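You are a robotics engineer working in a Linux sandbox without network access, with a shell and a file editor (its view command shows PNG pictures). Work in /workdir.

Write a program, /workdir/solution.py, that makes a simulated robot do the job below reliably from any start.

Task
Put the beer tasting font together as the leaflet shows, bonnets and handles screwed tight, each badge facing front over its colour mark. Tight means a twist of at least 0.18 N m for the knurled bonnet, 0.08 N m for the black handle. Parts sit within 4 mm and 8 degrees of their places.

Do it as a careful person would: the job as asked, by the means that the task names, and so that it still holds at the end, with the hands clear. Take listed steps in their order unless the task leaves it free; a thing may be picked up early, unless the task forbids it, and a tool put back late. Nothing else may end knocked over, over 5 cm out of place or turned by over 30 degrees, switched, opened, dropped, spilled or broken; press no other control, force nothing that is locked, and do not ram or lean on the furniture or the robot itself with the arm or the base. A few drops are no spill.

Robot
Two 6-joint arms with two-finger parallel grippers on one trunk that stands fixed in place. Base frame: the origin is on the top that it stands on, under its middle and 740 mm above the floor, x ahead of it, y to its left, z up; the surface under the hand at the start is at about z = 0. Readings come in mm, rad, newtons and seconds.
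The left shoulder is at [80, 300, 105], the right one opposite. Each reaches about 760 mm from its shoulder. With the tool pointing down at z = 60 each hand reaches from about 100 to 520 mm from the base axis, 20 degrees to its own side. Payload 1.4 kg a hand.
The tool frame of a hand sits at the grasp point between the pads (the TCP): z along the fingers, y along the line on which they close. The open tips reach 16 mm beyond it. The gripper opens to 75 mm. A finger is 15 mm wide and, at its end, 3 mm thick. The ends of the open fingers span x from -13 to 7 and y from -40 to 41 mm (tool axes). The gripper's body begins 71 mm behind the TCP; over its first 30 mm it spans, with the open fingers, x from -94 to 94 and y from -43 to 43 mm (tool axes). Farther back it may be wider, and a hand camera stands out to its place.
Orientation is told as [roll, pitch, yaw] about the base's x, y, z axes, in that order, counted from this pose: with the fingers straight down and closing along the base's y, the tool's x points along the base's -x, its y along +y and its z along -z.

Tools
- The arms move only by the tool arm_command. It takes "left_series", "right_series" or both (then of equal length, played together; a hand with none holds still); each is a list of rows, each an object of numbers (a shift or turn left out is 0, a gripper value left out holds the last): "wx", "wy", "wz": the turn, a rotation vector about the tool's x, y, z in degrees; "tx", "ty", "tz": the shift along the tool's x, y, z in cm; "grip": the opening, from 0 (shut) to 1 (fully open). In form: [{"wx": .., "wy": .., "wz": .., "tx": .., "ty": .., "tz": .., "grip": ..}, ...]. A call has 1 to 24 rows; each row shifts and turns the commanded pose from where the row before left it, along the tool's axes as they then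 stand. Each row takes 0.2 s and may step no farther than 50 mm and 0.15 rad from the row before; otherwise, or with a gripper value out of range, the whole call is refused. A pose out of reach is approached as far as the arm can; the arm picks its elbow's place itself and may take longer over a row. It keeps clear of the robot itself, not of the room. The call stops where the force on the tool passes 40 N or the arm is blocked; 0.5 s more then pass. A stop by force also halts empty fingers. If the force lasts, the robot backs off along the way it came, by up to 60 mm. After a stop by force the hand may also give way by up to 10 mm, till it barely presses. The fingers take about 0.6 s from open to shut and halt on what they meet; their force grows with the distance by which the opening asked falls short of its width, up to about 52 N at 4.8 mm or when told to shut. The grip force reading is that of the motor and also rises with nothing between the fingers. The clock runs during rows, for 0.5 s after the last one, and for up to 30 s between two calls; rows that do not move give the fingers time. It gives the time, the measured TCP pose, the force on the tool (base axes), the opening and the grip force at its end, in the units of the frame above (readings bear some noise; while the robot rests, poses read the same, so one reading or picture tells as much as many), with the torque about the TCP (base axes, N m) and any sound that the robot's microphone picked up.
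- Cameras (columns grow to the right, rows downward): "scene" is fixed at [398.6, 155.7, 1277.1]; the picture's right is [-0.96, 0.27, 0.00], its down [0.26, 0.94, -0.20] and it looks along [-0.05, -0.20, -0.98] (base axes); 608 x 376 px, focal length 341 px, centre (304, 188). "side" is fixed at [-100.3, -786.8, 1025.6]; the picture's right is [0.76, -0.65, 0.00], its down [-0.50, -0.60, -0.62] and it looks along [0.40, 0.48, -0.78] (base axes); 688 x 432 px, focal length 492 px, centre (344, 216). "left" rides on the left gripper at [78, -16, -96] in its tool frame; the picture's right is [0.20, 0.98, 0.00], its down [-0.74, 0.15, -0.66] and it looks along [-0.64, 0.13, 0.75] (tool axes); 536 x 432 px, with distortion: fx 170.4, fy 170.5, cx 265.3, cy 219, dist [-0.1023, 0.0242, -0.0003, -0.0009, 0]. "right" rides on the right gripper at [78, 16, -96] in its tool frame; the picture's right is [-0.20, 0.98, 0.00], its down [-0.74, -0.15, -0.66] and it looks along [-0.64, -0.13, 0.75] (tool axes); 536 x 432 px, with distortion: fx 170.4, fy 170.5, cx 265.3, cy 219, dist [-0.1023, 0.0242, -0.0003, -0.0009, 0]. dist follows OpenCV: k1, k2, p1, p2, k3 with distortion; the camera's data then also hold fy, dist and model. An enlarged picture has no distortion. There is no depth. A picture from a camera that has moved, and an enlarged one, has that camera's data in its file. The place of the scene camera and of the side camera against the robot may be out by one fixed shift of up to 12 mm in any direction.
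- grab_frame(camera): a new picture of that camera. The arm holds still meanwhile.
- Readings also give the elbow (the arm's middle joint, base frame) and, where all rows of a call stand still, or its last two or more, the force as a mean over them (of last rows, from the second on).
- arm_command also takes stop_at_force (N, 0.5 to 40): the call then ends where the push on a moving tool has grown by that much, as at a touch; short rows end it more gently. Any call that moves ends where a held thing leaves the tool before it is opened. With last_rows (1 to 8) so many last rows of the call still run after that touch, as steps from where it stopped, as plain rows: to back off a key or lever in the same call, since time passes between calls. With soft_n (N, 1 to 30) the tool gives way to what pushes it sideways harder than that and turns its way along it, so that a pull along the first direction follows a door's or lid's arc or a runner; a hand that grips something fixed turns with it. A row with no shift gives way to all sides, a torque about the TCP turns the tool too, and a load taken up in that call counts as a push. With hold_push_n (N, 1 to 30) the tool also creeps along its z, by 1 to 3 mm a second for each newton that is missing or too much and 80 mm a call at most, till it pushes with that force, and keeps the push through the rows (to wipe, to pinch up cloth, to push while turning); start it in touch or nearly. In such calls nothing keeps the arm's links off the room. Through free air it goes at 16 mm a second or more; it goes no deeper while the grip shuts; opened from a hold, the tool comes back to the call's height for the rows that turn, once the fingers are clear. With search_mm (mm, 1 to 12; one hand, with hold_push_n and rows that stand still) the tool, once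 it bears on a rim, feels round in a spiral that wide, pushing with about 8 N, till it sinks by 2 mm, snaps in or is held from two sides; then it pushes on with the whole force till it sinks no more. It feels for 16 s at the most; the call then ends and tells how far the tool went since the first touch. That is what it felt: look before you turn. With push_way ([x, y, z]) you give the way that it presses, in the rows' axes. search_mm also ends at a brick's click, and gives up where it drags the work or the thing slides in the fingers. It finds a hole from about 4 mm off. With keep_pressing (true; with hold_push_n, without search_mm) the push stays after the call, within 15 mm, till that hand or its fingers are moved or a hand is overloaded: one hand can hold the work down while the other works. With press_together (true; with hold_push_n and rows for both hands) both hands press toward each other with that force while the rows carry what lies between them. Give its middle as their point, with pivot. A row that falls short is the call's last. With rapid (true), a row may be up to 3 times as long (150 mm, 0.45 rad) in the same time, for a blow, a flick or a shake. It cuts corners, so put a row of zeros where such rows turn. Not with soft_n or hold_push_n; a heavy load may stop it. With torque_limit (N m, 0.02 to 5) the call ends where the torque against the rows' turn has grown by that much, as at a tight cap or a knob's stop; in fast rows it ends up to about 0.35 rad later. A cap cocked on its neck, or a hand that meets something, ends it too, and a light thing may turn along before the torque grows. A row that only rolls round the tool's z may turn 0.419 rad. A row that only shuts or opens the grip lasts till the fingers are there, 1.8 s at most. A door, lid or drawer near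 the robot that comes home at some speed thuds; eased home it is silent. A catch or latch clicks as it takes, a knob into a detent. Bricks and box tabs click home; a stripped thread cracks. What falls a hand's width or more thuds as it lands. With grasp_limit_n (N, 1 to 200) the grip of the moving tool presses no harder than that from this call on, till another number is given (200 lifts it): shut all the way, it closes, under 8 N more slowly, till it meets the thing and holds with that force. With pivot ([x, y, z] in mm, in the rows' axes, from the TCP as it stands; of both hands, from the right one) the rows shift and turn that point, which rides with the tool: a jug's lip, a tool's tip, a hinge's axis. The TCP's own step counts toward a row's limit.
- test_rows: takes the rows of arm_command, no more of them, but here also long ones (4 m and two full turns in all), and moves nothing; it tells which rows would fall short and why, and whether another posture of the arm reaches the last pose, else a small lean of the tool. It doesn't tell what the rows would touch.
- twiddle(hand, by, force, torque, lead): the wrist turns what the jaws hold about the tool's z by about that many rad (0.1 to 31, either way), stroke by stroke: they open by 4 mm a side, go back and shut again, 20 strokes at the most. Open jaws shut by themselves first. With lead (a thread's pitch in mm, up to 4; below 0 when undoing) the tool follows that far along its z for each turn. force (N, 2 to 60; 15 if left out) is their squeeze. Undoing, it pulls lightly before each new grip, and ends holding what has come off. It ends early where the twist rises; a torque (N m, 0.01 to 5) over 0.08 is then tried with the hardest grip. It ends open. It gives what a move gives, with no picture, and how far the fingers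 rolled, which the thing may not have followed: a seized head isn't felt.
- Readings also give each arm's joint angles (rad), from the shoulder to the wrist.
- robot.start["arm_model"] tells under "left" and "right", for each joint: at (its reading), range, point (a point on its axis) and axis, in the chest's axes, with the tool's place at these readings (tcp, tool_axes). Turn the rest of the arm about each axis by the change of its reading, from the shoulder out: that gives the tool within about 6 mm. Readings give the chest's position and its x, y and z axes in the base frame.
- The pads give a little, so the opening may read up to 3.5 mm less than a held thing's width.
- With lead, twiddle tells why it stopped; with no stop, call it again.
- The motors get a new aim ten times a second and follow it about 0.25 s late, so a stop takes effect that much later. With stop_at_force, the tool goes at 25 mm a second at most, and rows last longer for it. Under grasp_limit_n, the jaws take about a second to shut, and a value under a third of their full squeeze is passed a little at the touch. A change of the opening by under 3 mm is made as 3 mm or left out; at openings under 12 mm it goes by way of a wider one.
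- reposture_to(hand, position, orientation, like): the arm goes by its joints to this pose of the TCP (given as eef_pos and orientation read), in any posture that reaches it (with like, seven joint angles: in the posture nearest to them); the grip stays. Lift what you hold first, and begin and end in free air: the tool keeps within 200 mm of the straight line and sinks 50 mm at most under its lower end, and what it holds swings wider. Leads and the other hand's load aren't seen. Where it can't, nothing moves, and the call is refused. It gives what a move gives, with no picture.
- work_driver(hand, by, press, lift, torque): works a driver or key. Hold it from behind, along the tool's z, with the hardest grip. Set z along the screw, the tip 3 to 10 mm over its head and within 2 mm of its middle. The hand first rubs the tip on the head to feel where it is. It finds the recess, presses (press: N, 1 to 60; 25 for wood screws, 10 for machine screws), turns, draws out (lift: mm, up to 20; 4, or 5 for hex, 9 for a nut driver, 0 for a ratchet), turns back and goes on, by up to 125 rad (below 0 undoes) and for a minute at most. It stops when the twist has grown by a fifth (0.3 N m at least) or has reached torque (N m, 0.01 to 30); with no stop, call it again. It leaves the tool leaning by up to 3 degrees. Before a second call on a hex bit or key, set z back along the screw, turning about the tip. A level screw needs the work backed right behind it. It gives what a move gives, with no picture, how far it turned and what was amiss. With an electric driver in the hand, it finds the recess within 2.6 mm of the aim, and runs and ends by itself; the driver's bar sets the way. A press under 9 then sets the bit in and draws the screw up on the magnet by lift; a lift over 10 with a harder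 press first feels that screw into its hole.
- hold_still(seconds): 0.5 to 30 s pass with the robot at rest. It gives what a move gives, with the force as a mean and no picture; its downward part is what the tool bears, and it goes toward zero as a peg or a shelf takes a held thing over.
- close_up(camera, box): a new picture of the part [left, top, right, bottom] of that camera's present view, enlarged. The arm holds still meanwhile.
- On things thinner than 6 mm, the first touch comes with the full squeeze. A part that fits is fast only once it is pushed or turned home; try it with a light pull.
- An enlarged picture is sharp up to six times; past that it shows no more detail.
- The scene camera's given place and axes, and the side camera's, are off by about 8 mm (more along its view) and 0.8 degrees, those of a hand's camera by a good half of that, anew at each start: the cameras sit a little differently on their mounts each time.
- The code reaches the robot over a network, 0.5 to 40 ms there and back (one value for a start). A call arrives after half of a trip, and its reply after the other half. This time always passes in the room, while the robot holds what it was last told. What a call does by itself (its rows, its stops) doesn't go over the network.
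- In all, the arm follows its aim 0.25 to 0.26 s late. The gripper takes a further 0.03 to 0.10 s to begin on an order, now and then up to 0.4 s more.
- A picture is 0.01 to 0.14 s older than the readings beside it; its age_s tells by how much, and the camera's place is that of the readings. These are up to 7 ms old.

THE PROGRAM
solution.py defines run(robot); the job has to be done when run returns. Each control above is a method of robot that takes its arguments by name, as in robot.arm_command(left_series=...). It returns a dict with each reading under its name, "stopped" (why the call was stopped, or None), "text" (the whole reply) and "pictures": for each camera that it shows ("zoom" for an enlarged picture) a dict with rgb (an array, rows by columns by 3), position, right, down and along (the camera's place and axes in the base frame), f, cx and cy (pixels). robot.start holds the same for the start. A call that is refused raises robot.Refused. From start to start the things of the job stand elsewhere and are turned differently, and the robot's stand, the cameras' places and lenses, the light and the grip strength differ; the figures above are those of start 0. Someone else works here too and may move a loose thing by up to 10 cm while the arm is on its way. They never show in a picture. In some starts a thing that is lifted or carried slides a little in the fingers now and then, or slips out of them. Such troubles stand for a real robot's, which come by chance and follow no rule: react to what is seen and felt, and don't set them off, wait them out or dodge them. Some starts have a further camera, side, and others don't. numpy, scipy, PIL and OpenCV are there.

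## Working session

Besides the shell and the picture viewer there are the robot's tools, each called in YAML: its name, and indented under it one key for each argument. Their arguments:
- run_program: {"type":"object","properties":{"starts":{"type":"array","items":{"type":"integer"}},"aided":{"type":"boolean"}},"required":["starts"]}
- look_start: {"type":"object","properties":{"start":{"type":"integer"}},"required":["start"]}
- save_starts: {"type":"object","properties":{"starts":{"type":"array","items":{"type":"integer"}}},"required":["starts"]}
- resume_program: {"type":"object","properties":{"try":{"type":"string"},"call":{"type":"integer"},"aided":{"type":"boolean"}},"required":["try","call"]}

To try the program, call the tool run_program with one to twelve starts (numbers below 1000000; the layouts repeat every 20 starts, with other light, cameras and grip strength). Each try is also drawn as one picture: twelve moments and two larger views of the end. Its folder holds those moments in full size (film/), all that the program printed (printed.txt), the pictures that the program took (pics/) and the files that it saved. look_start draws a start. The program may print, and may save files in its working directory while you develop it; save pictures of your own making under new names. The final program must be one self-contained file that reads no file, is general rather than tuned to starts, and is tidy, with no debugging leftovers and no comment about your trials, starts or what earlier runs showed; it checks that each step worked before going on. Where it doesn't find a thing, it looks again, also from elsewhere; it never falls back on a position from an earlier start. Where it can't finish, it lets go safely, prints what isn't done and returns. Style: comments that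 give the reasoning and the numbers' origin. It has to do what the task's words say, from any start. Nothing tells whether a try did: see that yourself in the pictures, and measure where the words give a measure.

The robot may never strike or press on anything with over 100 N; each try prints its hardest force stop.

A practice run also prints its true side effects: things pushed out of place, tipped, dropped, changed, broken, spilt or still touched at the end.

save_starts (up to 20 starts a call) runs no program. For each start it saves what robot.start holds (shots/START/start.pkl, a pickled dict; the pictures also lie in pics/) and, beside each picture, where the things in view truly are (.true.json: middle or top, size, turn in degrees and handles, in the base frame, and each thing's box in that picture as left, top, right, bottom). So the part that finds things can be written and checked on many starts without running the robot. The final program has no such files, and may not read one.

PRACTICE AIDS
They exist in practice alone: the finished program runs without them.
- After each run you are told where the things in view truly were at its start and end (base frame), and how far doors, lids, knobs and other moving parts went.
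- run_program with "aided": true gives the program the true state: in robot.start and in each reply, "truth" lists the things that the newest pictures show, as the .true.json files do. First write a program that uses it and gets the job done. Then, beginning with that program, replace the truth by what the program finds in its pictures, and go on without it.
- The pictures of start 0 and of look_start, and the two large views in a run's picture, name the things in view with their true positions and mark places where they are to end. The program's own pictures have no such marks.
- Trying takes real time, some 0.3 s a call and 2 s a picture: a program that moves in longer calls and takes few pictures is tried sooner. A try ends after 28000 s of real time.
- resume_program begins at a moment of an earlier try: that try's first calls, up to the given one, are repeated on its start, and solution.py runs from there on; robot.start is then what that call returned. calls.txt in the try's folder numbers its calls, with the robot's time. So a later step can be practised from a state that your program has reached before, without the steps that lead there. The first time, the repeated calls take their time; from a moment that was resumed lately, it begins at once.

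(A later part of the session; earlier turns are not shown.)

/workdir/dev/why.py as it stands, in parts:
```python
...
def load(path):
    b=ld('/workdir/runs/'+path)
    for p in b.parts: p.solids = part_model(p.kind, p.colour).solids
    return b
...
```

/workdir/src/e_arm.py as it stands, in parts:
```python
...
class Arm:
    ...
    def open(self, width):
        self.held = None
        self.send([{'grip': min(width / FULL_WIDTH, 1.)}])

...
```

run_program:
  starts: [80,81,84,86,87,91,92,93,94,95,97,99]

```text
start 80: the program ran to its end; ended at 2056 s after 1342 calls; force stops 0; side effects: none; picture: runs/045_start80/film.png
truly, at the start (base frame, mm): ball pin middle [359.0, 50.0, 43.0], turned -86.0 degrees; nylon washer middle [357.0, 95.0, 21.0], turned -86.0 degrees; yellow beer badge middle [338.0, -428.0, 48.0], turned -89.0 degrees; ball pin middle [434.0, 55.0, 43.0], turned -86.0 degrees; nylon washer middle [432.0, 100.0, 21.0], turned -86.0 degrees; blue beer badge middle [413.0, -427.0, 48.0], turned -89.0 degrees; ball pin middle [509.0, 60.0, 43.0], turned -86.0 degrees; nylon washer middle [506.0, 105.0, 21.0], turned -86.0 degrees; red beer badge middle [263.0, -429.0, 48.0], turned -89.0 degrees; narrow drip tray middle [361.0, 325.0, 11.0], turned 136.0 degrees; drip grid middle [372.0, -618.0, 7.0], turned -114.0 degrees; knurled bonnet middle [354.0, 139.0, 18.0], turned -86.0 degrees; black handle middle [262.0, -356.0, 48.0], turned -89.0 degrees; knurled bonnet middle [411.0, 161.0, 18.0], turned -167.0 degrees; black handle middle [337.0, -355.0, 48.0], turned -89.0 degrees; knurled bonnet middle [504.0, 149.0, 18.0], turned -86.0 degrees
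truly, at the end (base frame, mm): ball pin middle [355.0, -55.0, 205.0], turned -91.0 degrees; nylon washer middle [355.0, -55.0, 200.0], turned -113.0 degrees; yellow beer badge middle [445.0, -55.0, 237.0], turned -89.0 degrees; ball pin middle [355.0, -150.0, 205.0], turned -120.0 degrees; blue beer badge middle [445.0, -150.0, 237.0], turned -90.0 degrees; ball pin middle [355.0, -245.0, 205.0], turned -60.0 degrees; red beer badge middle [443.0, -245.0, 237.0], turned -90.0 degrees; narrow drip tray middle [336.0, -149.0, 19.0], turned 90.0 degrees; drip grid middle [337.0, -148.0, 31.0], turned -90.0 degrees; knurled bonnet middle [355.0, -55.0, 199.0], turned -120.0 degrees; black handle middle [355.0, -150.0, 262.0], turned -70.0 degrees; knurled bonnet middle [355.0, -150.0, 199.0], turned 167.0 degrees; black handle middle [355.0, -55.0, 262.0], turned -26.0 degrees; knurled bonnet middle [355.0, -245.0, 199.0], turned -145.0 degrees; black handle middle [355.0, -245.0, 262.0], turned -69.0 degrees
The font is put together.

start 81: the program ran to its end; ended at 2308 s after 1410 calls; force stops 0; side effects: none; picture: runs/045_start81/film.png
truly, at the start (base frame, mm): ball pin middle [278.0, 51.0, 43.0], turned -81.0 degrees; nylon washer middle [270.0, 96.0, 21.0], turned -81.0 degrees; yellow beer badge middle [331.0, -422.0, 48.0], turned -100.0 degrees; ball pin middle [352.0, 64.0, 43.0], turned -81.0 degrees; nylon washer middle [344.0, 108.0, 21.0], turned -81.0 degrees; blue beer badge middle [405.0, -435.0, 48.0], turned -100.0 degrees; ball pin middle [426.0, 76.0, 43.0], turned -81.0 degrees; nylon washer middle [418.0, 120.0, 21.0], turned -81.0 degrees; red beer badge middle [257.0, -409.0, 48.0], turned -100.0 degrees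; narrow drip tray middle [319.0, 300.0, 11.0], turned 175.0 degrees; drip grid middle [340.0, -567.0, 7.0], turned 17.0 degrees; knurled bonnet middle [263.0, 139.0, 18.0], turned -81.0 degrees; black handle middle [270.0, -337.0, 48.0], turned -100.0 degrees; knurled bonnet middle [337.0, 170.0, 18.0], turned 17.0 degrees; black handle middle [344.0, -350.0, 48.0], turned -100.0 degrees; knurled bonnet middle [411.0, 164.0, 18.0], turned -81.0 degrees
truly, at the end (base frame, mm): ball pin middle [355.0, -150.0, 205.0], turned -90.0 degrees; nylon washer middle [355.0, -151.0, 200.0], turned -118.0 degrees; yellow beer badge middle [445.0, -55.0, 237.0], turned -90.0 degrees; ball pin middle [355.0, -55.0, 205.0], turned -90.0 degrees; nylon washer middle [355.0, -55.0, 200.0], turned -91.0 degrees; blue beer badge middle [445.0, -150.0, 237.0], turned -90.0 degrees; ball pin middle [355.0, -245.0, 205.0], turned -104.0 degrees; nylon washer middle [355.0, -245.0, 200.0], turned -99.0 degrees; red beer badge middle [445.0, -245.0, 237.0], turned -90.0 degrees; narrow drip tray middle [336.0, -149.0, 19.0], turned 90.0 degrees; drip grid middle [336.0, -150.0, 31.0], turned 90.0 degrees; knurled bonnet middle [355.0, -55.0, 199.0], turned -119.0 degrees; black handle middle [355.0, -55.0, 262.0], turned -71.0 degrees; knurled bonnet middle [355.0, -150.0, 199.0], turned -28.0 degrees; black handle middle [355.0, -150.0, 262.0], turned -56.0 degrees; knurled bonnet middle [355.0, -245.0, 199.0], turned -136.0 degrees
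The font is put together.

start 84: the program ran to its end; ended at 2519 s after 1703 calls; force stops 0; side effects: none; picture: runs/045_start84/film.png
truly, at the start (base frame, mm): ball pin middle [342.0, 102.0, 43.0], turned -98.0 degrees; nylon washer middle [348.0, 146.0, 21.0], turned -98.0 degrees; yellow beer badge middle [328.0, -421.0, 48.0], turned -89.0 degrees; ball pin middle [416.0, 92.0, 43.0], turned -98.0 degrees; nylon washer middle [422.0, 136.0, 21.0], turned -98.0 degrees; blue beer badge middle [403.0, -420.0, 48.0], turned -89.0 degrees; ball pin middle [491.0, 82.0, 43.0], turned -98.0 degrees; nylon washer middle [497.0, 126.0, 21.0], turned -98.0 degrees; red beer badge middle [253.0, -422.0, 48.0], turned -89.0 degrees; narrow drip tray middle [264.0, 306.0, 11.0], turned 180.0 degrees; drip grid middle [401.0, -526.0, 7.0], turned 172.0 degrees; knurled bonnet middle [354.0, 190.0, 18.0], turned -98.0 degrees; black handle middle [265.0, -314.0, 12.0], turned 82.0 degrees; knurled bonnet middle [428.0, 180.0, 18.0], turned -98.0 degrees; black handle middle [315.0, -336.0, 21.0], turned -92.0 degrees; knurled bonnet middle [503.0, 170.0, 18.0], turned -98.0 degrees
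truly, at the end (base frame, mm): ball pin middle [355.0, -55.0, 205.0], turned -104.0 degrees; nylon washer middle [355.0, -55.0, 200.0], turned -107.0 degrees; yellow beer badge middle [445.0, -55.0, 237.0], turned -89.0 degrees; ball pin middle [355.0, -150.0, 205.0], turned -120.0 degrees; blue beer badge middle [445.0, -150.0, 237.0], turned -90.0 degrees; ball pin middle [355.0, -245.0, 205.0], turned -86.0 degrees; red beer badge middle [445.0, -245.0, 237.0], turned -90.0 degrees; narrow drip tray middle [335.0, -149.0, 19.0], turned 90.0 degrees; drip grid middle [336.0, -150.0, 31.0], turned -90.0 degrees; knurled bonnet middle [355.0, -55.0, 199.0], turned -134.0 degrees; black handle middle [355.0, -55.0, 262.0], turned -140.0 degrees; knurled bonnet middle [355.0, -150.0, 199.0], turned -134.0 degrees; black handle middle [355.0, -150.0, 262.0], turned -165.0 degrees; knurled bonnet middle [355.0, -245.0, 199.0], turned -147.0 degrees; black handle middle [355.0, -245.0, 262.0], turned -36.0 degrees
The font is put together.

start 86: the program ran to its end; ended at 2170 s after 1414 calls; force stops 0; side effects: none; picture: runs/045_start86/film.png
truly, at the start (base frame, mm): ball pin middle [268.0, 95.0, 43.0], turned -87.0 degrees; nylon washer middle [265.0, 140.0, 21.0], turned -87.0 degrees; yellow beer badge middle [312.0, -374.0, 48.0], turned -93.0 degrees; ball pin middle [342.0, 99.0, 43.0], turned -87.0 degrees; nylon washer middle [340.0, 144.0, 21.0], turned -87.0 degrees; blue beer badge middle [386.0, -377.0, 48.0], turned -93.0 degrees; ball pin middle [417.0, 103.0, 43.0], turned -87.0 degrees; nylon washer middle [415.0, 148.0, 21.0], turned -87.0 degrees; red beer badge middle [237.0, -370.0, 48.0], turned -93.0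 degrees; narrow drip tray middle [266.0, 360.0, 11.0], turned 37.0 degrees; drip grid middle [265.0, -467.0, 7.0], turned 180.0 degrees; knurled bonnet middle [263.0, 184.0, 18.0], turned -87.0 degrees; black handle middle [240.0, -297.0, 48.0], turned -93.0 degrees; knurled bonnet middle [338.0, 188.0, 18.0], turned -87.0 degrees; black handle middle [296.0, -293.0, 21.0], turned -143.0 degrees; knurled bonnet middle [413.0, 192.0, 18.0], turned -87.0 degrees
truly, at the end (base frame, mm): ball pin middle [305.0, -5.0, 205.0], turned -105.0 degrees; yellow beer badge middle [393.0, -5.0, 237.0], turned -90.0 degrees; ball pin middle [305.0, -195.0, 205.0], turned -105.0 degrees; blue beer badge middle [395.0, -100.0, 237.0], turned -90.0 degrees; ball pin middle [305.0, -100.0, 205.0], turned -120.0 degrees; red beer badge middle [395.0, -195.0, 237.0], turned -90.0 degrees; narrow drip tray middle [286.0, -100.0, 19.0], turned -90.0 degrees; drip grid middle [287.0, -99.0, 31.0], turned -90.0 degrees; knurled bonnet middle [305.0, -5.0, 199.0], turned -119.0 degrees; black handle middle [305.0, -5.0, 262.0], turned -54.0 degrees; knurled bonnet middle [305.0, -100.0, 199.0], turned -130.0 degrees; black handle middle [305.0, -195.0, 262.0], turned -168.0 degrees; knurled bonnet middle [305.0, -195.0, 199.0], turned -149.0 degrees; black handle middle [305.0, -100.0, 262.0], turned -42.0 degrees; handle board middle [311.0, -346.0, 13.0], turned -93.0 degrees
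The font is put together.

start 87: the program ran to its end; ended at 2250 s after 1392 calls; force stops 0; side effects: none; picture: runs/045_start87/film.png
truly, at the start (base frame, mm): ball pin middle [257.0, 115.0, 43.0], turned -97.0 degrees; nylon washer middle [262.0, 160.0, 21.0], turned -97.0 degrees; yellow beer badge middle [329.0, -371.0, 48.0], turned -95.0 degrees; ball pin middle [331.0, 106.0, 43.0], turned -97.0 degrees; nylon washer middle [337.0, 151.0, 21.0], turned -97.0 degrees; blue beer badge middle [404.0, -378.0, 48.0], turned -95.0 degrees; ball pin middle [406.0, 97.0, 43.0], turned -97.0 degrees; nylon washer middle [411.0, 141.0, 21.0], turned -97.0 degrees; red beer badge middle [254.0, -364.0, 48.0], turned -95.0 degrees; narrow drip tray middle [324.0, 298.0, 11.0], turned 7.0 degrees; drip grid middle [391.0, -616.0, 7.0], turned -98.0 degrees; knurled bonnet middle [268.0, 203.0, 18.0], turned -97.0 degrees; black handle middle [204.0, -289.0, 12.0], turned -28.0 degrees; knurled bonnet middle [342.0, 194.0, 18.0], turned -97.0 degrees; black handle middle [336.0, -298.0, 48.0], turned -95.0 degrees; knurled bonnet middle [417.0, 185.0, 18.0], turned -97.0 degrees
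truly, at the end (base frame, mm): ball pin middle [305.0, -100.0, 205.0], turned -120.0 degrees; nylon washer middle [306.0, -5.0, 200.0], turned -106.0 degrees; yellow beer badge middle [395.0, -5.0, 237.0], turned -90.0 degrees; ball pin middle [305.0, -5.0, 205.0], turned -105.0 degrees; nylon washer middle [305.0, -99.0, 200.0], turned -90.0 degrees; blue beer badge middle [393.0, -100.0, 237.0], turned -90.0 degrees; ball pin middle [305.0, -195.0, 205.0], turned -90.0 degrees; nylon washer middle [305.0, -195.0, 200.0], turned -160.0 degrees; red beer badge middle [395.0, -195.0, 237.0], turned -90.0 degrees; narrow drip tray middle [286.0, -99.0, 19.0], turned -90.0 degrees; drip grid middle [287.0, -98.0, 31.0], turned 90.0 degrees; knurled bonnet middle [305.0, -100.0, 199.0], turned -130.0 degrees; black handle middle [305.0, -195.0, 262.0], turned -14.0 degrees; knurled bonnet middle [305.0, -5.0, 199.0], turned -137.0 degrees; black handle middle [305.0, -5.0, 262.0], turned -41.0 degrees; knurled bonnet middle [305.0, -195.0, 199.0], turned -91.0 degrees
The font is put together.

start 91: the program ran to its end; ended at 2205 s after 1428 calls; force stops 0; side effects: none; picture: runs/045_start91/film.png
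truly, at the start (base frame, mm): ball pin middle [242.0, 177.0, 43.0], turned -74.0 degrees; nylon washer middle [229.0, 221.0, 21.0], turned -74.0 degrees; yellow beer badge middle [277.0, -326.0, 48.0], turned -91.0 degrees; ball pin middle [314.0, 199.0, 43.0], turned -74.0 degrees; nylon washer middle [301.0, 242.0, 21.0], turned -74.0 degrees; blue beer badge middle [352.0, -327.0, 48.0], turned -91.0 degrees; ball pin middle [385.0, 220.0, 43.0], turned -74.0 degrees; nylon washer middle [373.0, 263.0, 21.0], turned -74.0 degrees; red beer badge middle [203.0, -324.0, 48.0], turned -91.0 degrees; narrow drip tray middle [270.0, 418.0, 11.0], turned -11.0 degrees; drip grid middle [247.0, -489.0, 7.0], turned 139.0 degrees; knurled bonnet middle [213.0, 278.0, 18.0], turned -118.0 degrees; black handle middle [204.0, -251.0, 48.0], turned -91.0 degrees; knurled bonnet middle [288.0, 284.0, 18.0], turned -74.0 degrees; black handle middle [279.0, -253.0, 48.0], turned -91.0 degrees; knurled bonnet middle [360.0, 305.0, 18.0], turned -74.0 degrees
truly, at the end (base frame, mm): ball pin middle [305.0, -145.0, 205.0], turned -120.0 degrees; nylon washer middle [305.0, -50.0, 200.0], turned -110.0 degrees; yellow beer badge middle [395.0, 45.0, 237.0], turned -91.0 degrees; ball pin middle [305.0, -50.0, 205.0], turned -93.0 degrees; blue beer badge middle [393.0, -50.0, 237.0], turned -90.0 degrees; ball pin middle [305.0, 45.0, 205.0], turned -105.0 degrees; red beer badge middle [395.0, -145.0, 237.0], turned -90.0 degrees; narrow drip tray middle [286.0, -49.0, 19.0], turned -90.0 degrees; drip grid middle [287.0, -50.0, 31.0], turned -90.0 degrees; knurled bonnet middle [305.0, -50.0, 199.0], turned -165.0 degrees; black handle middle [305.0, 45.0, 262.0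], turned -54.0 degrees; knurled bonnet middle [305.0, -145.0, 199.0], turned -163.0 degrees; black handle middle [305.0, -50.0, 262.0], turned -59.0 degrees; knurled bonnet middle [305.0, 45.0, 199.0], turned -135.0 degrees; black handle middle [305.0, -145.0, 262.0], turned -54.0 degrees
The font is put together.

start 92: the program ran to its end; ended at 1853 s after 1232 calls; force stops 0; side effects: none; picture: runs/045_start92/film.png
truly, at the start (base frame, mm): ball pin middle [281.0, 54.0, 43.0], turned -92.0 degrees; nylon washer middle [283.0, 99.0, 21.0], turned -92.0 degrees; yellow beer badge middle [382.0, -412.0, 48.0], turned -90.0 degrees; ball pin middle [356.0, 51.0, 43.0], turned -92.0 degrees; nylon washer middle [358.0, 96.0, 21.0], turned -92.0 degrees; blue beer badge middle [457.0, -412.0, 48.0], turned -90.0 degrees; ball pin middle [431.0, 48.0, 43.0], turned -92.0 degrees; nylon washer middle [433.0, 93.0, 21.0], turned -92.0 degrees; red beer badge middle [307.0, -411.0, 48.0], turned -90.0 degrees; narrow drip tray middle [358.0, 243.0, 11.0], turned -177.0 degrees; drip grid middle [280.0, -543.0, 7.0], turned -3.0 degrees; knurled bonnet middle [285.0, 143.0, 18.0], turned -92.0 degrees; black handle middle [303.0, -323.0, 22.0], turned 3.0 degrees; knurled bonnet middle [360.0, 140.0, 18.0], turned -92.0 degrees; black handle middle [383.0, -339.0, 48.0], turned -90.0 degrees; knurled bonnet middle [434.0, 137.0, 18.0], turned -92.0 degrees
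truly, at the end (base frame, mm): ball pin middle [355.0, -150.0, 205.0], turned -120.0 degrees; yellow beer badge middle [445.0, -55.0, 237.0], turned -90.0 degrees; ball pin middle [355.0, -245.0, 205.0], turned -119.0 degrees; nylon washer middle [355.0, -151.0, 200.0], turned -137.0 degrees; blue beer badge middle [445.0, -150.0, 237.0], turned -90.0 degrees; ball pin middle [355.0, -55.0, 205.0], turned -105.0 degrees; nylon washer middle [355.0, -245.0, 200.0], turned -90.0 degrees; red beer badge middle [445.0, -245.0, 237.0], turned -90.0 degrees; narrow drip tray middle [336.0, -149.0, 19.0], turned 90.0 degrees; drip grid middle [337.0, -147.0, 31.0], turned 90.0 degrees; knurled bonnet middle [355.0, -55.0, 199.0], turned -117.0 degrees; black handle middle [355.0, -245.0, 262.0], turned -115.0 degrees; knurled bonnet middle [355.0, -150.0, 199.0], turned -134.0 degrees; black handle middle [355.0, -55.0, 262.0], turned -24.0 degrees; knurled bonnet middle [355.0, -245.0, 199.0], turned -130.0 degrees; black handle middle [355.0, -150.0, 262.0], turned -129.0 degrees
The font is put together.

start 93: the program ran to its end; ended at 2424 s after 1484 calls; force stops 41, the hardest at 49 N; side effects: none; picture: runs/045_start93/film.png
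truly, at the start (base frame, mm): ball pin middle [188.0, 182.0, 43.0], turned -101.0 degrees; nylon washer middle [197.0, 226.0, 21.0], turned -101.0 degrees; yellow beer badge middle [388.0, -327.0, 48.0], turned -94.0 degrees; ball pin middle [262.0, 167.0, 43.0], turned -101.0 degrees; nylon washer middle [271.0, 211.0, 21.0], turned -101.0 degrees; blue beer badge middle [463.0, -333.0, 48.0], turned -94.0 degrees; ball pin middle [335.0, 152.0, 43.0], turned -101.0 degrees; nylon washer middle [344.0, 197.0, 21.0], turned -101.0 degrees; red beer badge middle [314.0, -322.0, 48.0], turned -94.0 degrees; narrow drip tray middle [265.0, 435.0, 11.0], turned -21.0 degrees; drip grid middle [384.0, -499.0, 7.0], turned -177.0 degrees; knurled bonnet middle [206.0, 269.0, 18.0], turned -101.0 degrees; black handle middle [319.0, -249.0, 48.0], turned -94.0 degrees; knurled bonnet middle [279.0, 255.0, 18.0], turned -101.0 degrees; black handle middle [384.0, -221.0, 12.0], turned 85.0 degrees; knurled bonnet middle [353.0, 240.0, 18.0], turned -101.0 degrees
truly, at the end (base frame, mm): ball pin middle [355.0, 45.0, 205.0], turned -136.0 degrees; yellow beer badge middle [445.0, 45.0, 237.0], turned -90.0 degrees; ball pin middle [355.0, -145.0, 205.0], turned -135.0 degrees; blue beer badge middle [445.0, -50.0, 237.0], turned -90.0 degrees; ball pin middle [355.0, -50.0, 205.0], turned -120.0 degrees; red beer badge middle [445.0, -145.0, 237.0], turned -90.0 degrees; narrow drip tray middle [336.0, -51.0, 19.0], turned -90.0 degrees; drip grid middle [337.0, -52.0, 31.0], turned -90.0 degrees; knurled bonnet middle [355.0, 45.0, 199.0], turned -149.0 degrees; black handle middle [355.0, 45.0, 262.0], turned -70.0 degrees; knurled bonnet middle [355.0, -145.0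, 199.0], turned -149.0 degrees; black handle middle [355.0, -145.0, 262.0], turned 124.0 degrees; knurled bonnet middle [355.0, -50.0, 199.0], turned -150.0 degrees; black handle middle [355.0, -50.0, 262.0], turned -40.0 degrees
The font is put together.

start 94: the program ran to its end; ended at 2175 s after 1385 calls; force stops 0; side effects: none; picture: runs/045_start94/film.png
truly, at the start (base frame, mm): ball pin middle [338.0, 43.0, 43.0], turned -90.0 degrees; nylon washer middle [338.0, 88.0, 21.0], turned -90.0 degrees; yellow beer badge middle [401.0, -417.0, 48.0], turned -90.0 degrees; ball pin middle [413.0, 43.0, 43.0], turned -90.0 degrees; nylon washer middle [413.0, 88.0, 21.0], turned -90.0 degrees; blue beer badge middle [476.0, -418.0, 48.0], turned -90.0 degrees; ball pin middle [488.0, 43.0, 43.0], turned -90.0 degrees; nylon washer middle [488.0, 88.0, 21.0], turned -90.0 degrees; red beer badge middle [326.0, -417.0, 48.0], turned -90.0 degrees; narrow drip tray middle [406.0, 352.0, 11.0], turned 41.0 degrees; drip grid middle [371.0, -605.0, 7.0], turned -170.0 degrees; knurled bonnet middle [338.0, 132.0, 18.0], turned -90.0 degrees; black handle middle [219.0, -381.0, 12.0], turned -158.0 degrees; knurled bonnet middle [413.0, 132.0, 18.0], turned -90.0 degrees; black handle middle [401.0, -344.0, 48.0], turned -90.0 degrees; knurled bonnet middle [488.0, 132.0, 18.0], turned -90.0 degrees
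truly, at the end (base frame, mm): ball pin middle [355.0, -55.0, 205.0], turned -105.0 degrees; yellow beer badge middle [445.0, -55.0, 237.0], turned -90.0 degrees; blue beer badge middle [445.0, -150.0, 237.0], turned -90.0 degrees; ball pin middle [355.0, -245.0, 205.0], turned -60.0 degrees; red beer badge middle [445.0, -245.0, 237.0], turned -90.0 degrees; narrow drip tray middle [336.0, -149.0, 19.0], turned -90.0 degrees; drip grid middle [337.0, -149.0, 31.0], turned -90.0 degrees; knurled bonnet middle [355.0, -55.0, 199.0], turned -115.0 degrees; black handle middle [355.0, -150.0, 262.0], turned 170.0 degrees; knurled bonnet middle [355.0, -150.0, 199.0], turned -121.0 degrees; black handle middle [355.0, -55.0, 262.0], turned -40.0 degrees; knurled bonnet middle [355.0, -245.0, 199.0], turned -104.0 degrees; black handle middle [355.0, -245.0, 262.0], turned -59.0 degrees
The font is put together.

start 95: the program ran to its end; ended at 2417 s after 1491 calls; force stops 0; side effects: none; picture: runs/045_start95/film.png
truly, at the start (base frame, mm): ball pin middle [305.0, 194.0, 43.0], turned -88.0 degrees; nylon washer middle [303.0, 239.0, 21.0], turned -88.0 degrees; yellow beer badge middle [380.0, -278.0, 48.0], turned -90.0 degrees; ball pin middle [380.0, 196.0, 43.0], turned -88.0 degrees; nylon washer middle [378.0, 241.0, 21.0], turned -88.0 degrees; blue beer badge middle [455.0, -278.0, 48.0], turned -90.0 degrees; ball pin middle [455.0, 199.0, 43.0], turned -88.0 degrees; nylon washer middle [453.0, 244.0, 21.0], turned -88.0 degrees; red beer badge middle [305.0, -278.0, 48.0], turned -90.0 degrees; narrow drip tray middle [405.0, 455.0, 11.0], turned -148.0 degrees; drip grid middle [375.0, -438.0, 7.0], turned 149.0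 degrees; knurled bonnet middle [302.0, 283.0, 18.0], turned -88.0 degrees; black handle middle [305.0, -205.0, 48.0], turned -90.0 degrees; knurled bonnet middle [377.0, 285.0, 18.0], turned -88.0 degrees; black handle middle [362.0, -183.0, 22.0], turned 47.0 degrees; knurled bonnet middle [452.0, 288.0, 18.0], turned -88.0 degrees
truly, at the end (base frame, mm): ball pin middle [355.0, 0.0, 205.0], turned -105.0 degrees; yellow beer badge middle [445.0, 95.0, 237.0], turned -90.0 degrees; blue beer badge middle [445.0, 0.0, 237.0], turned -90.0 degrees; ball pin middle [355.0, -95.0, 205.0], turned -121.0 degrees; red beer badge middle [445.0, -95.0, 237.0], turned -90.0 degrees; narrow drip tray middle [336.0, -1.0, 19.0], turned 90.0 degrees; drip grid middle [337.0, -1.0, 31.0], turned -90.0 degrees; knurled bonnet middle [355.0, 0.0, 199.0], turned -116.0 degrees; black handle middle [355.0, 95.0, 262.0], turned -56.0 degrees; knurled bonnet middle [355.0, 95.0, 199.0], turned -140.0 degrees; black handle middle [355.0, -95.0, 262.0], turned 134.0 degrees; knurled bonnet middle [355.0, -95.0, 199.0], turned -121.0 degrees; black handle middle [355.0, 0.0, 262.0], turned -42.0 degrees
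The font is put together.

start 97: the program ran to its end; ended at 2157 s after 1359 calls; force stops 0; side effects: none; picture: runs/045_start97/film.png
truly, at the start (base frame, mm): ball pin middle [284.0, 46.0, 43.0], turned -91.0 degrees; nylon washer middle [285.0, 91.0, 21.0], turned -91.0 degrees; yellow beer badge middle [345.0, -420.0, 48.0], turned -88.0 degrees; ball pin middle [359.0, 45.0, 43.0], turned -91.0 degrees; nylon washer middle [360.0, 90.0, 21.0], turned -91.0 degrees; blue beer badge middle [420.0, -418.0, 48.0], turned -88.0 degrees; ball pin middle [434.0, 44.0, 43.0], turned -91.0 degrees; nylon washer middle [435.0, 89.0, 21.0], turned -91.0 degrees; red beer badge middle [270.0, -422.0, 48.0], turned -88.0 degrees; narrow drip tray middle [259.0, 275.0, 11.0], turned 168.0 degrees; drip grid middle [284.0, -538.0, 7.0], turned 2.0 degrees; knurled bonnet middle [286.0, 151.0, 18.0], turned -53.0 degrees; black handle middle [284.0, -339.0, 22.0], turned -138.0 degrees; knurled bonnet middle [360.0, 134.0, 18.0], turned -91.0 degrees; black handle middle [345.0, -327.0, 21.0], turned -149.0 degrees; knurled bonnet middle [435.0, 133.0, 18.0], turned -91.0 degrees
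truly, at the end (base frame, mm): ball pin middle [355.0, -55.0, 205.0], turned -90.0 degrees; yellow beer badge middle [445.0, -55.0, 237.0], turned -89.0 degrees; ball pin middle [355.0, -150.0, 205.0], turned -105.0 degrees; nylon washer middle [356.0, -150.0, 200.0], turned -121.0 degrees; blue beer badge middle [445.0, -150.0, 237.0], turned -90.0 degrees; ball pin middle [355.0, -245.0, 205.0], turned -75.0 degrees; red beer badge middle [443.0, -245.0, 237.0], turned -90.0 degrees; narrow drip tray middle [335.0, -149.0, 19.0], turned 90.0 degrees; drip grid middle [336.0, -150.0, 31.0], turned 90.0 degrees; knurled bonnet middle [355.0, -55.0, 199.0], turned -81.0 degrees; black handle middle [355.0, -150.0, 262.0], turned -133.0 degrees; knurled bonnet middle [355.0, -245.0, 199.0], turned -144.0 degrees; black handle middle [355.0, -245.0, 262.0], turned 88.0 degrees; knurled bonnet middle [355.0, -150.0, 199.0], turned -119.0 degrees; black handle middle [355.0, -55.0, 262.0], turned -40.0 degrees
The font is put together.

start 99: the program ran to its end; ended at 2678 s after 1776 calls; force stops 0; side effects: none; picture: runs/045_start99/film.png
truly, at the start (base frame, mm): ball pin middle [240.0, 120.0, 43.0], turned -100.0 degrees; nylon washer middle [248.0, 164.0, 21.0], turned -100.0 degrees; yellow beer badge middle [386.0, -392.0, 48.0], turned -73.0 degrees; ball pin middle [314.0, 107.0, 43.0], turned -100.0 degrees; nylon washer middle [321.0, 151.0, 21.0], turned -100.0 degrees; blue beer badge middle [458.0, -369.0, 48.0], turned -73.0 degrees; ball pin middle [387.0, 94.0, 43.0], turned -100.0 degrees; nylon washer middle [395.0, 138.0, 21.0], turned -100.0 degrees; red beer badge middle [314.0, -415.0, 48.0], turned -73.0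 degrees; narrow drip tray middle [308.0, 321.0, 11.0], turned -14.0 degrees; drip grid middle [404.0, -564.0, 7.0], turned -161.0 degrees; knurled bonnet middle [255.0, 208.0, 18.0], turned -100.0 degrees; black handle middle [293.0, -345.0, 48.0], turned -73.0 degrees; knurled bonnet middle [329.0, 195.0, 18.0], turned -100.0 degrees; black handle middle [364.0, -322.0, 48.0], turned -73.0 degrees; knurled bonnet middle [403.0, 182.0, 18.0], turned -100.0 degrees
truly, at the end (base frame, mm): yellow beer badge middle [445.0, -5.0, 237.0], turned -90.0 degrees; blue beer badge middle [445.0, -100.0, 237.0], turned -90.0 degrees; ball pin middle [355.0, -195.0, 205.0], turned -120.0 degrees; red beer badge middle [445.0, -195.0, 237.0], turned -90.0 degrees; narrow drip tray middle [335.0, -99.0, 19.0], turned -90.0 degrees; drip grid middle [336.0, -100.0, 31.0], turned -90.0 degrees; knurled bonnet middle [355.0, -5.0, 199.0], turned -133.0 degrees; black handle middle [355.0, -5.0, 262.0], turned -10.0 degrees; knurled bonnet middle [355.0, -100.0, 199.0], turned -132.0 degrees; black handle middle [355.0, -100.0, 262.0], turned -27.0 degrees; knurled bonnet middle [355.0, -195.0, 199.0], turned -148.0 degrees; black handle middle [355.0, -195.0, 262.0], turned -178.0 degrees
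The font is put together.
```

```bash
cd /workdir; cp solution.py dev/good045.py; cat lt; ./lt 045_start{80,81,84,86,87,91,92,94,95,97,99} | cut -c1-170
```

```text
#!/bin/bash
# lt RUN...: troubles only
for r in "$@"; do echo "== $r"; grep -E "TROUBLE|REFUSED|riding|found |missing|screwed [01]|Error|slid |stopped stopped.*(force|left the|blocked)|rub " runs/$r/log.txt | sed -E 's/ +/ /g; s/\[ /[/g; s/\] \[.*\]$/]/; s/TROUBLE //' | awk '/rub/{r++;next}{if(r){printf "(rub x%d) ",r;r=0} printf "%s; ",substr($0,1,75)}END{if(r)printf "(rub x%d)",r;print ""}' | cut -c1-1500; done
== 045_start80
[79] missing ['bonnet']; [91] found bonnet [405.8 154.53 16.33]; [143] riding None [0.5 0.42 0.32]; [156] riding None [0.65 0.21 0.24]; [215] riding None [0.67 0.63 0.33 
== 045_start81
[79] missing ['bonnet', 'handle']; [90] found bonnet [358.05 175.72 16.51]; [101] found handle [416.83 -362.91 21.58]; [154] riding None [0.51 0.35 0.31]; [167] riding No
== 045_start84
[79] missing ['handle', 'handle', 'handle']; [86] found handle [261.52 -326.7 11.08]; [93] found handle [411.22 -327.98 10.96]; [126] found handle [312.23 -349.46 21.16];
== 045_start86
[79] missing ['handle']; [86] found handle [284.57 -303.25 20.29]; [146] riding None [0.33 0.23 0.25]; [163] riding None [0.56 0.23 0.25]; [224] riding None [0.67 0.54 0.
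== 045_start87
[79] missing ['handle']; [86] found handle [210.12 -275.96 9.25]; [140] riding -1 [0.51 0.56 0.29]; [163] riding None [0.67 0.31 0.39]; [228] riding None [0.61 0.5 0.3 0.
== 045_start91
[79] missing ['bonnet']; [90] found bonnet [216.71 299.45 17.31]; [140] riding -1 [0.4 0.52 0.24]; [164] riding None [0.58 0.24 0.25]; [193] stopped stopped in row 4 (rig
== 045_start92
[79] missing ['handle']; [86] found handle [316.13 -344.73 21.59]; [142] riding None [0.56 0.35 0.35]; [155] riding None [0.67 0.25 0.28]; [213] riding None [0.66 0.49 0.
== 045_start94
[79] missing ['handle', 'handle']; [104] found handle [221.78 -363.96 11.79]; [111] found handle [579.94 -341.77 9.21]; [121] the tray is not where it was; [134] found tr
== 045_start95
[77] missing ['handle']; [84] found handle [357.96 -181.4 23.16]; [133] riding None [0.58 0.24 0.28]; [156] riding None [0.65 0.27 0.25]; [223] riding 1 [0.63 0.31 0.37 0
== 045_start97
[79] missing ['bonnet', 'handle', 'handle']; [90] found bonnet [286.65 139.36 16.84]; [101] found handle [278.18 -350.35 22.33]; [109] found handle [340.6 -340.16 20.55];
== 045_start99
[79] missing ['handle', 'handle']; [82] found handle [296.26 -343.87 47.73]; [89] found handle [425.45 -290.39 20.35]; [141] riding 1 [0.3 0.33 0.46]; [155] riding 1 [0.3
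```

```bash
cd /workdir && grep -vE "\] (fit|in hand|turn)" runs/045_start93/log.txt | grep -n -m1 -B25 -A25 "stopped.*force" | cut -c1-200; grep -c stopped runs/045_start93/log.txt
```

```text
185-[892] down [0. 0. 0.] [-0.1   0.39  3.06] [0.5, -1.0, 2.1]
186-[893] down [0. 0. 0.] [0.18 0.28 0.64] [0.7, -1.9, 2.9]
187-[894] down [0. 0. 0.] [0.37 0.06 0.5 ] [3.2, -2.5, 4.7]
188-[898] second look 0.43
189-[898] confirm handle [ 0.01  0.1  -0.11  0.19  0.19  0.  ]
190-[898] stroke left [  8. -88.] 59.99999999999999
191-[908] second look 0.47
192-[956] stopped stopped in row 4 (left hand): the torque grew by the amount asked; the commanded pose is now the measured one
193-[962] stopped stopped in row 3 (left hand): the torque grew by the amount asked; the commanded pose is now the measured one
194-[965] screwed 2 1080
195-[965] checkpoint 965
196-[965] carry handle right final 0.98 [ 0.6  0.  66.3  0.   2.4  0. ] 0
197-[992] over [-0.31  0.44 18.  ]
198-[995] over [-0.05  0.59 15.22]
199-[996] down [0. 0. 0.] [0.57 0.45 9.08] [2.3, 2.0, 2.9]
200-[997] down [0. 0. 0.] [ 1.73 -1.08  2.27] [3.9, 3.9, 6.2]
201-[998] down [0. 0. 0.] [-0.11 -0.17  0.72] [2.7, 0.7, 4.4]
202-[999] down [0. 0. 0.] [ 0.23 -1.26  0.58] [0.7, 0.8, 3.5]
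203-[1003] confirm handle [-0.25 -0.19  0.35  0.16  0.11 -0.  ]
204-[1003] stroke right [88. -8.] 59.99999999999999
205-[1060] stopped stopped in row 5 (right hand): the torque grew by the amount asked; the commanded pose is now the measured one
206-[1066] stopped stopped in row 2 (right hand): the torque grew by the amount asked; the commanded pose is now the measured one
207-[1069] screwed 2 1085
208-[1069] checkpoint 1069
209-[1069] carry handle right [162.57 -80.     9.39] 0.8 [-16.4   0.   57.7  -0.2   0.9  -0.4] 2.8
210:[1078] stopped stopped in row 5 (right hand): the force on the tool passed its limit at 49 N (the readings are from after the stop); the commanded pose is now the measured one
211-[1080] stopped stopped in row 2 (right hand): the force on the tool passed its limit at 42 N (the readings are from after the stop); the commanded pose is now the measured one
212-[1082] stopped stopped in row 3 (right hand): the force on the tool passed its limit at 40 N (the readings are from after the stop); the commanded pose is now the measured one
213-[1084] stopped stopped in row 4 (right hand): the force on the tool passed its limit at 40 N (the readings are from after the stop); the commanded pose is now the measured one
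214-[1085] stopped stopped in row 7 (right hand): the force on the tool passed its limit at 48 N (the readings are from after the stop); the commanded pose is now the measured one
215-[1088] stopped stopped in row 10 (right hand): the force on the tool passed its limit at 45 N (the readings are from after the stop); the commanded pose is now the measured one
216-[1089] stopped stopped in row 11 (right hand): the force on the tool passed its limit at 44 N (the readings are from after the stop); the commanded pose is now the measured one
217-[1090] stopped stopped in row 12 (right hand): the force on the tool passed its limit at 42 N (the readings are from after the stop); the commanded pose is now the measured one
218-[1091] stopped stopped in row 13 (right hand): the force on the tool passed its limit at 46 N (the readings are from after the stop); the commanded pose is now the measured one
219-[1094] TROUBLE the fingers missed the handle
220-[1097] found handle [ 398.8  -218.65   12.64] [ 1.   -0.06  0.05]
221-[1097] carry handle right [162.57 -80.     9.39] 0.53 [-16.4   0.   57.7  -0.2   0.9  -0.4] 2.8
222-[1101] stopped stopped in row 3 (right hand): the force on the tool passed its limit at 40 N (the readings are from after the stop); the commanded pose is now the measured one
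223-[1105] stopped stopped in row 6 (right hand): the force on the tool passed its limit at 42 N (the readings are from after the stop); the commanded pose is now the measured one
224-[1106] stopped stopped in row 8 (right hand): the force on the tool passed its limit at 47 N (the readings are from after the stop); the commanded pose is now the measured one
225-[1107] stopped stopped in row 8 (right hand): the force on the tool passed its limit at 44 N (the readings are from after the stop); the commanded pose is now the measured one
226-[1108] stopped stopped in row 8 (right hand): the force on the tool passed its limit at 45 N (the readings are from after the stop); the commanded pose is now the measured one
227-[1109] stopped stopped in row 7 (right hand): the force on the tool passed its limit at 43 N (the readings are from after the stop); the commanded pose is now the measured one
228-[1110] stopped stopped in row 7 (right hand): the force on the tool passed its limit at 40 N (the readings are from after the stop); the commanded pose is now the measured one
229-[1111] stopped stopped in row 7 (right hand): the force on the tool passed its limit at 43 N (the readings are from after the stop); the commanded pose is now the measured one
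230-[1112] stopped stopped in row 7 (right hand): the force on the tool passed its limit at 46 N (the readings are from after the stop); the commanded pose is now the measured one
231-[1115] stopped stopped in row 9 (right hand): the force on the tool passed its limit at 45 N (the readings are from after the stop); the commanded pose is now the measured one
232-[1116] stopped stopped in row 9 (right hand): the force on the tool passed its limit at 42 N (the readings are from after the stop); the commanded pose is now the measured one
233-[1117] stopped stopped in row 10 (right hand): the force on the tool passed its limit at 41 N (the readings are from after the stop); the commanded pose is now the measured one
234-[1118] stopped stopped in row 11 (right hand): the force on the tool passed its limit at 44 N (the readings are from after the stop); the commanded pose is now the measured one
235-[1121] TROUBLE the fingers missed the handle
53
```

```bash
cd /workdir && sed -n '/^\[1069\] carry/,/^\[1260\]/p' runs/045_start93/log.txt | grep -vE "passed its limit|in hand|turn " | cut -c1-180 | head -70; python - <<'E'
import pickle
L=pickle.load(open('/workdir/runs/045_start93/calls.pkl','rb'))
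for n,k,kw,r in L:
    if 1069<n<1092 and k=='arm_command': print(n,len(kw.get('right_series',[])),r['right_eef_pos'],r['right_orientation'],r['right_force'],r['right_wrist_torque'],r['right_joint angles'],bool(r['stopped']))
E
```

```text
[1069] carry handle right [162.57 -80.     9.39] 0.8 [-16.4   0.   57.7  -0.2   0.9  -0.4] 2.8
[1073] fit 241 right handle board 0.93 158 x [-0.85 -0.49 -0.27] [-0.03  0.1  -0.14] sd [0.34 0.1  0.27]
[1073] fit 242 right handle 0.65 94 x [-0.62  3.14  3.15] [ 1.32  0.38 -0.04] sd [0.95 0.17 0.49]
[1076] fit 243 right handle board 0.42 150 x [ 0.06 -0.47 -0.11] [-0.04  0.01 -0.02] sd [0.47 0.09 0.32]
[1076] fit 244 right handle 0.62 123 x [ 1.06 -0.25 -0.98] [ 0.   -0.28  0.15] sd [0.42 0.11 0.33]
[1087] fit 245 right handle board 0.90 210 x [-0.04 -0.43 -0.14] [-0.02 -0.01 -0.07] sd [0.38 0.08 0.19]
[1087] fit 246 right handle 0.59 129 x [-0.58  0.04  1.07] [-0.03  0.09  0.09] sd [0.31 0.1  0.23]
[1094] TROUBLE the fingers missed the handle
[1097] fit 247 right handle board 0.81 162 x [-0.4  -1.39 -0.57] [-0.21  0.07 -0.05] sd [0.43 0.22 0.35]
[1097] fit 248 right handle 0.61 103 x [-0.46  0.28 -0.05] [-0.94  0.22  0.06] sd [1.15 0.48 0.67]
[1097] found handle [ 398.8  -218.65   12.64] [ 1.   -0.06  0.05]
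[1097] carry handle right [162.57 -80.     9.39] 0.53 [-16.4   0.   57.7  -0.2   0.9  -0.4] 2.8
[1100] fit 249 right handle board 0.93 188 x [-0.02 -0.16  0.17] [-0.   -0.03 -0.04] sd [0.35 0.09 0.24]
[1100] fit 250 right handle 0.62 101 x [-0.17  0.39 -0.04] [ 0.75  0.09 -0.03] sd [0.79 0.15 0.41]
[1103] fit 251 right handle board 0.94 210 x [-0.04  0.15  0.08] [ 0.02 -0.02 -0.01] sd [0.21 0.07 0.19]
[1103] fit 252 right handle 0.63 117 x [-0.3   0.06 -0.19] [ 0.09  0.09 -0.01] sd [0.52 0.11 0.33]
[1114] fit 253 right handle board 0.85 190 x [-0.3   0.41 -0.57] [0.04 0.08 0.03] sd [0.3  0.09 0.18]
[1114] fit 254 right handle 0.54 87 x [ 0.17 -0.33 -0.14] [ 0.06  0.01 -0.02] sd [0.56 0.18 0.51]
[1121] TROUBLE the fingers missed the handle
[1124] fit 255 right handle board 0.83 156 x [-0.34 -0.67 -0.46] [-0.11  0.06 -0.01] sd [0.49 0.22 0.34]
[1124] fit 256 right handle 0.60 103 x [-0.14 -0.3  -0.08] [-0.77  0.15  0.03] sd [1.11 0.45 0.64]
[1124] found handle [ 398.44 -218.78   12.83] [ 1.   -0.06  0.05]
[1124] carry handle right [162.57 -80.     9.39] 0.49 [-16.4   0.   57.7  -0.2   0.9  -0.4] 2.8
[1127] fit 257 right handle board 0.93 190 x [-0.13 -0.22  0.11] [ 0.   -0.   -0.11] sd [0.32 0.08 0.23]
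[1127] fit 258 right handle 0.62 102 x [-0.08  0.55  0.34] [ 0.77 -0.04 -0.03] sd [0.71 0.14 0.38]
[1130] fit 259 right handle board 0.38 135 x [-0.35 -0.86 -0.28] [-0.08  0.07 -0.13] sd [0.38 0.1  0.35]
[1130] fit 260 right handle 0.39 74 x [ 1.17 -0.49 -2.12] [-1.34 -0.82  0.03] sd [0.79 0.15 0.48]
[1141] fit 261 right handle board 0.90 170 x [ 0.09  0.56 -0.1 ] [ 0.07 -0.01  0.05] sd [0.29 0.11 0.18]
[1141] fit 262 right handle 0.29 34 x [0.03 0.14 0.07] [-0.02 -0.05  0.01] sd [0.63 0.2  0.8 ]
[1148] TROUBLE the fingers missed the handle
[1151] fit 263 right handle board 0.89 169 x [-0.2  -1.05 -0.2 ] [-0.15  0.01 -0.06] sd [0.33 0.21 0.32]
[1151] fit 264 right handle 0.64 111 x [-0.92 -0.14  1.89] [ 0.55  0.73 -0.02] sd [1.14 0.47 0.68]
[1151] found handle [ 398.71 -218.83   12.89] [ 1.   -0.06  0.05]
[1151] carry handle right [162.57 -80.     9.39] 0.5 [-16.4   0.   57.7  -0.2   0.9  -0.4] 2.8
[1154] fit 265 right handle board 0.93 192 x [-0.09  0.33  0.03] [ 0.07 -0.   -0.05] sd [0.31 0.08 0.22]
[1154] fit 266 right handle 0.62 101 x [-0.14  0.58 -0.  ] [ 0.95 -0.05 -0.04] sd [0.68 0.14 0.38]
[1157] fit 267 right handle board 0.92 206 x [-0.   -0.06  0.11] [-0.01 -0.01  0.01] sd [0.31 0.08 0.2 ]
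[1157] fit 268 right handle 0.63 119 x [-0.14 -0.16 -0.24] [-0.22  0.08 -0.01] sd [0.51 0.11 0.33]
[1168] fit 269 right handle board 0.29 58 x [-0.37 -0.03 -0.35] [-0.    0.07 -0.01] sd [0.38 0.42 0.22]
[1168] fit 270 right handle 0.22 38 x [ 0.1  -0.11 -0.11] [-0.01  0.09 -0.01] sd [0.63 0.22 0.56]
[1175] TROUBLE the fingers missed the handle
[1178] fit 271 right handle board 0.96 155 x [-0.29  0.33 -0.35] [-0.    0.04  0.13] sd [0.49 0.2  0.32]
[1178] fit 272 right handle 0.65 108 x [-0.2  -0.59 -0.28] [-0.69  0.4   0.03] sd [1.06 0.41 0.59]
[1178] found handle [ 398.19 -219.03   12.99] [ 1.   -0.06  0.04]
[1178] carry handle right [162.57 -80.     9.39] 0.47 [-16.4   0.   57.7  -0.2   0.9  -0.4] 2.8
[1181] fit 273 right handle board 0.91 173 x [-0.2  -0.33  0.06] [-0.02  0.01 -0.11] sd [0.37 0.09 0.27]
[1181] fit 274 right handle 0.63 100 x [0.15 0.8  0.46] [ 0.87 -0.26 -0.03] sd [0.67 0.15 0.38]
[1184] fit 275 right handle board 0.42 138 x [-0.15  0.03 -0.07] [0.   0.02 0.  ] sd [0.42 0.08 0.33]
[1184] fit 276 right handle 0.59 115 x [ 1.25 -0.37 -1.15] [ 0.01 -0.72 -0.02] sd [0.46 0.11 0.3 ]
[1195] fit 277 right handle board 0.19 51 x [0.16 0.01 0.2 ] [ 0.01 -0.04 -0.  ] sd [0.42 0.37 0.22]
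[1195] fit 278 right handle 0.11 35 x [-0.03  0.2  -0.03] [-0.04 -0.04  0.01] sd [0.52 0.29 0.68]
[1202] TROUBLE the fingers missed the handle
[1205] fit 279 right handle board 0.02 3 x [0.01 0.02 0.01] [ 0. -0.  0.] sd [0.74 0.76 0.66]
[1205] fit 280 right handle 0.11 29 x [0.07 0.08 0.3 ] [-0.08 -0.2   0.  ] sd [2.12 1.27 1.46]
[1208] fit 281 right handle board 0.02 2 x [ 0.01 -0.07  0.02] [-0.01 -0.   -0.  ] sd [1.01 0.68 0.84]
[1209] fit 282 right handle 0.37 46 x [ 0.01  0.02 -0.01] [-0.11  0.22  0.02] sd [2.75 1.54 1.2 ]
[1210] fit 283 right handle 0.63 79 x [0.17 0.17 0.24] [ 0.79  0.47 -0.07] sd [1.15 0.64 1.14]
[1210] found handle [ 406.26 -195.4    21.03] [0.96 0.28 0.06]
[1210] carry handle right final 0.52 [-10.3   0.   34.6   0.    1.3   0. ] 0.7
[1213] second look 0.46
[1213] fit 284 right font 0.55 192 x [ 1.89  0.3  -0.2 ] [-0.08  0.25 -0.23] sd [0.49 0.44 0.34]
[1213] fit 285 right handle 0.83 166 x [0.51 0.09 0.36] [-0.03 -0.06  0.03] sd [1.   0.3  0.45]
[1216] fit 286 right font 0.53 204 x [-0.4   0.36  0.04] [0.02 0.   0.06] sd [0.34 0.27 0.21]
[1216] fit 287 right handle 0.72 167 x [ 0.34 -0.51  0.07] [-0.22  0.1   1.02] sd [0.7  0.15 0.44]
[1222] fit 288 right font 0.39 132 x [-0.3   0.41  0.24] [ 0.03  0.04 -0.03] sd [0.43 0.31 0.24]
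[1222] fit 289 right handle 0.65 175 x [ 0.65  0.39 -0.03] [ 0.03 -0.18 -0.37] sd [0.44 0.1  0.34]
[1229] fit 290 right handle 0.84 103 x [ 0.13 -0.23  0.24] [-0.58 -0.39  0.08] sd [0.5  0.13 0.41]
[1232] fit 291 right font 0.62 82 x [-1.35 -0.78 -2.78] [-0.48  0.11  0.22] sd [1.52 0.65 0.17]
[1232] fit 292 right handle 0.80 73 x [ 0.48 -0.1   0.84] [-0.11 -0.51 -0.03] sd [0.94 0.28 0.81]
[1238] over [-1.55  0.17 16.86]
1070 24 [349.4, -260.5, 192.0] [-0.23, -0.764, 1.196] [0.1, -1.4, 2.2] [0.02, 0.04, 0.06] [-0.094, -0.305, 0.0, 1.93, 0.991, 0.946, -1.023] False
1071 10 [396.2, -225.6, 121.4] [0.035, -0.789, 0.202] [1.2, -0.9, 1.2] [-0.02, 0.11, 0.1] [0.201, -0.246, 0.0, 2.213, 0.386, 1.534, -0.002] False
1074 3 [401.5, -222.1, 79.1] [0.058, -0.826, 0.178] [-8.3, -3.5, 10.0] [0.91, -1.28, 0.38] [0.204, -0.201, 0.0, 2.372, 0.143, 1.532, 0.017] False
1077 2 [403.2, -221.4, 77.1] [0.063, -0.84, 0.175] [-15.8, -8.9, 12.2] [1.3, -1.97, 0.69] [0.204, -0.197, 0.0, 2.389, 0.11, 1.531, 0.019] False
1078 5 [405.5, -220.3, 78.9] [0.077, -0.869, 0.167] [-3.5, -1.8, 1.6] [0.15, -0.22, 0.11] [0.199, -0.204, 0.0, 2.409, 0.068, 1.518, 0.021] True
1079 6 [405.5, -220.9, 72.6] [0.072, -0.855, 0.169] [-28.2, -9.8, 14.7] [1.74, -3.05, 0.9] [0.201, -0.188, 0.0, 2.412, 0.059, 1.524, 0.021] False
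1080 5 [406.0, -219.6, 78.1] [0.087, -0.869, 0.176] [-2.6, -1.6, 2.4] [0.18, -0.21, 0.11] [0.192, -0.201, 0.0, 2.409, 0.063, 1.497, 0.01] True
1081 6 [407.6, -222.5, 71.8] [0.082, -0.863, 0.181] [-27.7, -7.3, 15.4] [1.61, -3.02, 0.94] [0.18, -0.182, 0.0, 2.416, 0.045, 1.489, -0.002] False
1082 6 [407.8, -219.8, 77.4] [0.094, -0.878, 0.192] [-3.3, -1.0, 2.8] [0.14, -0.25, 0.11] [0.178, -0.195, 0.0, 2.414, 0.045, 1.466, -0.009] True
1083 7 [407.9, -222.1, 71.0] [0.094, -0.864, 0.18] [-27.4, -7.7, 13.8] [1.37, -3.22, 1.02] [0.175, -0.178, 0.0, 2.417, 0.04, 1.473, -0.003] False
1084 7 [407.8, -218.1, 76.4] [0.112, -0.878, 0.19] [-1.8, 0.4, 2.0] [-0.02, 0.01, 0.07] [0.175, -0.19, 0.0, 2.412, 0.044, 1.449, -0.01] True
1085 7 [413.2, -214.5, 73.7] [0.131, -0.939, 0.187] [-3.9, 0.2, 2.4] [0.06, -0.17, 0.11] [0.175, -0.185, 0.0, 2.466, -0.077, 1.431, -0.007] True
1088 10 [413.9, -212.2, 73.6] [0.145, -0.946, 0.189] [-1.9, -0.6, 3.7] [0.15, -0.14, 0.04] [0.173, -0.182, 0.0, 2.468, -0.089, 1.412, -0.01] True
1089 11 [415.0, -209.3, 73.8] [0.162, -0.956, 0.196] [-2.0, -0.2, 2.7] [0.09, -0.02, 0.02] [0.169, -0.176, 0.0, 2.473, -0.11, 1.388, -0.016] True
1090 12 [416.0, -206.0, 74.4] [0.175, -0.969, 0.204] [-1.7, 1.4, 2.3] [0.06, -0.09, 0.05] [0.169, -0.173, 0.0, 2.477, -0.127, 1.367, -0.021] True
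1091 13 [416.6, -202.7, 74.3] [0.183, -0.976, 0.215] [-1.3, 0.2, 2.8] [0.04, -0.02, 0.09] [0.171, -0.166, 0.0, 2.478, -0.141, 1.353, -0.024] True
```

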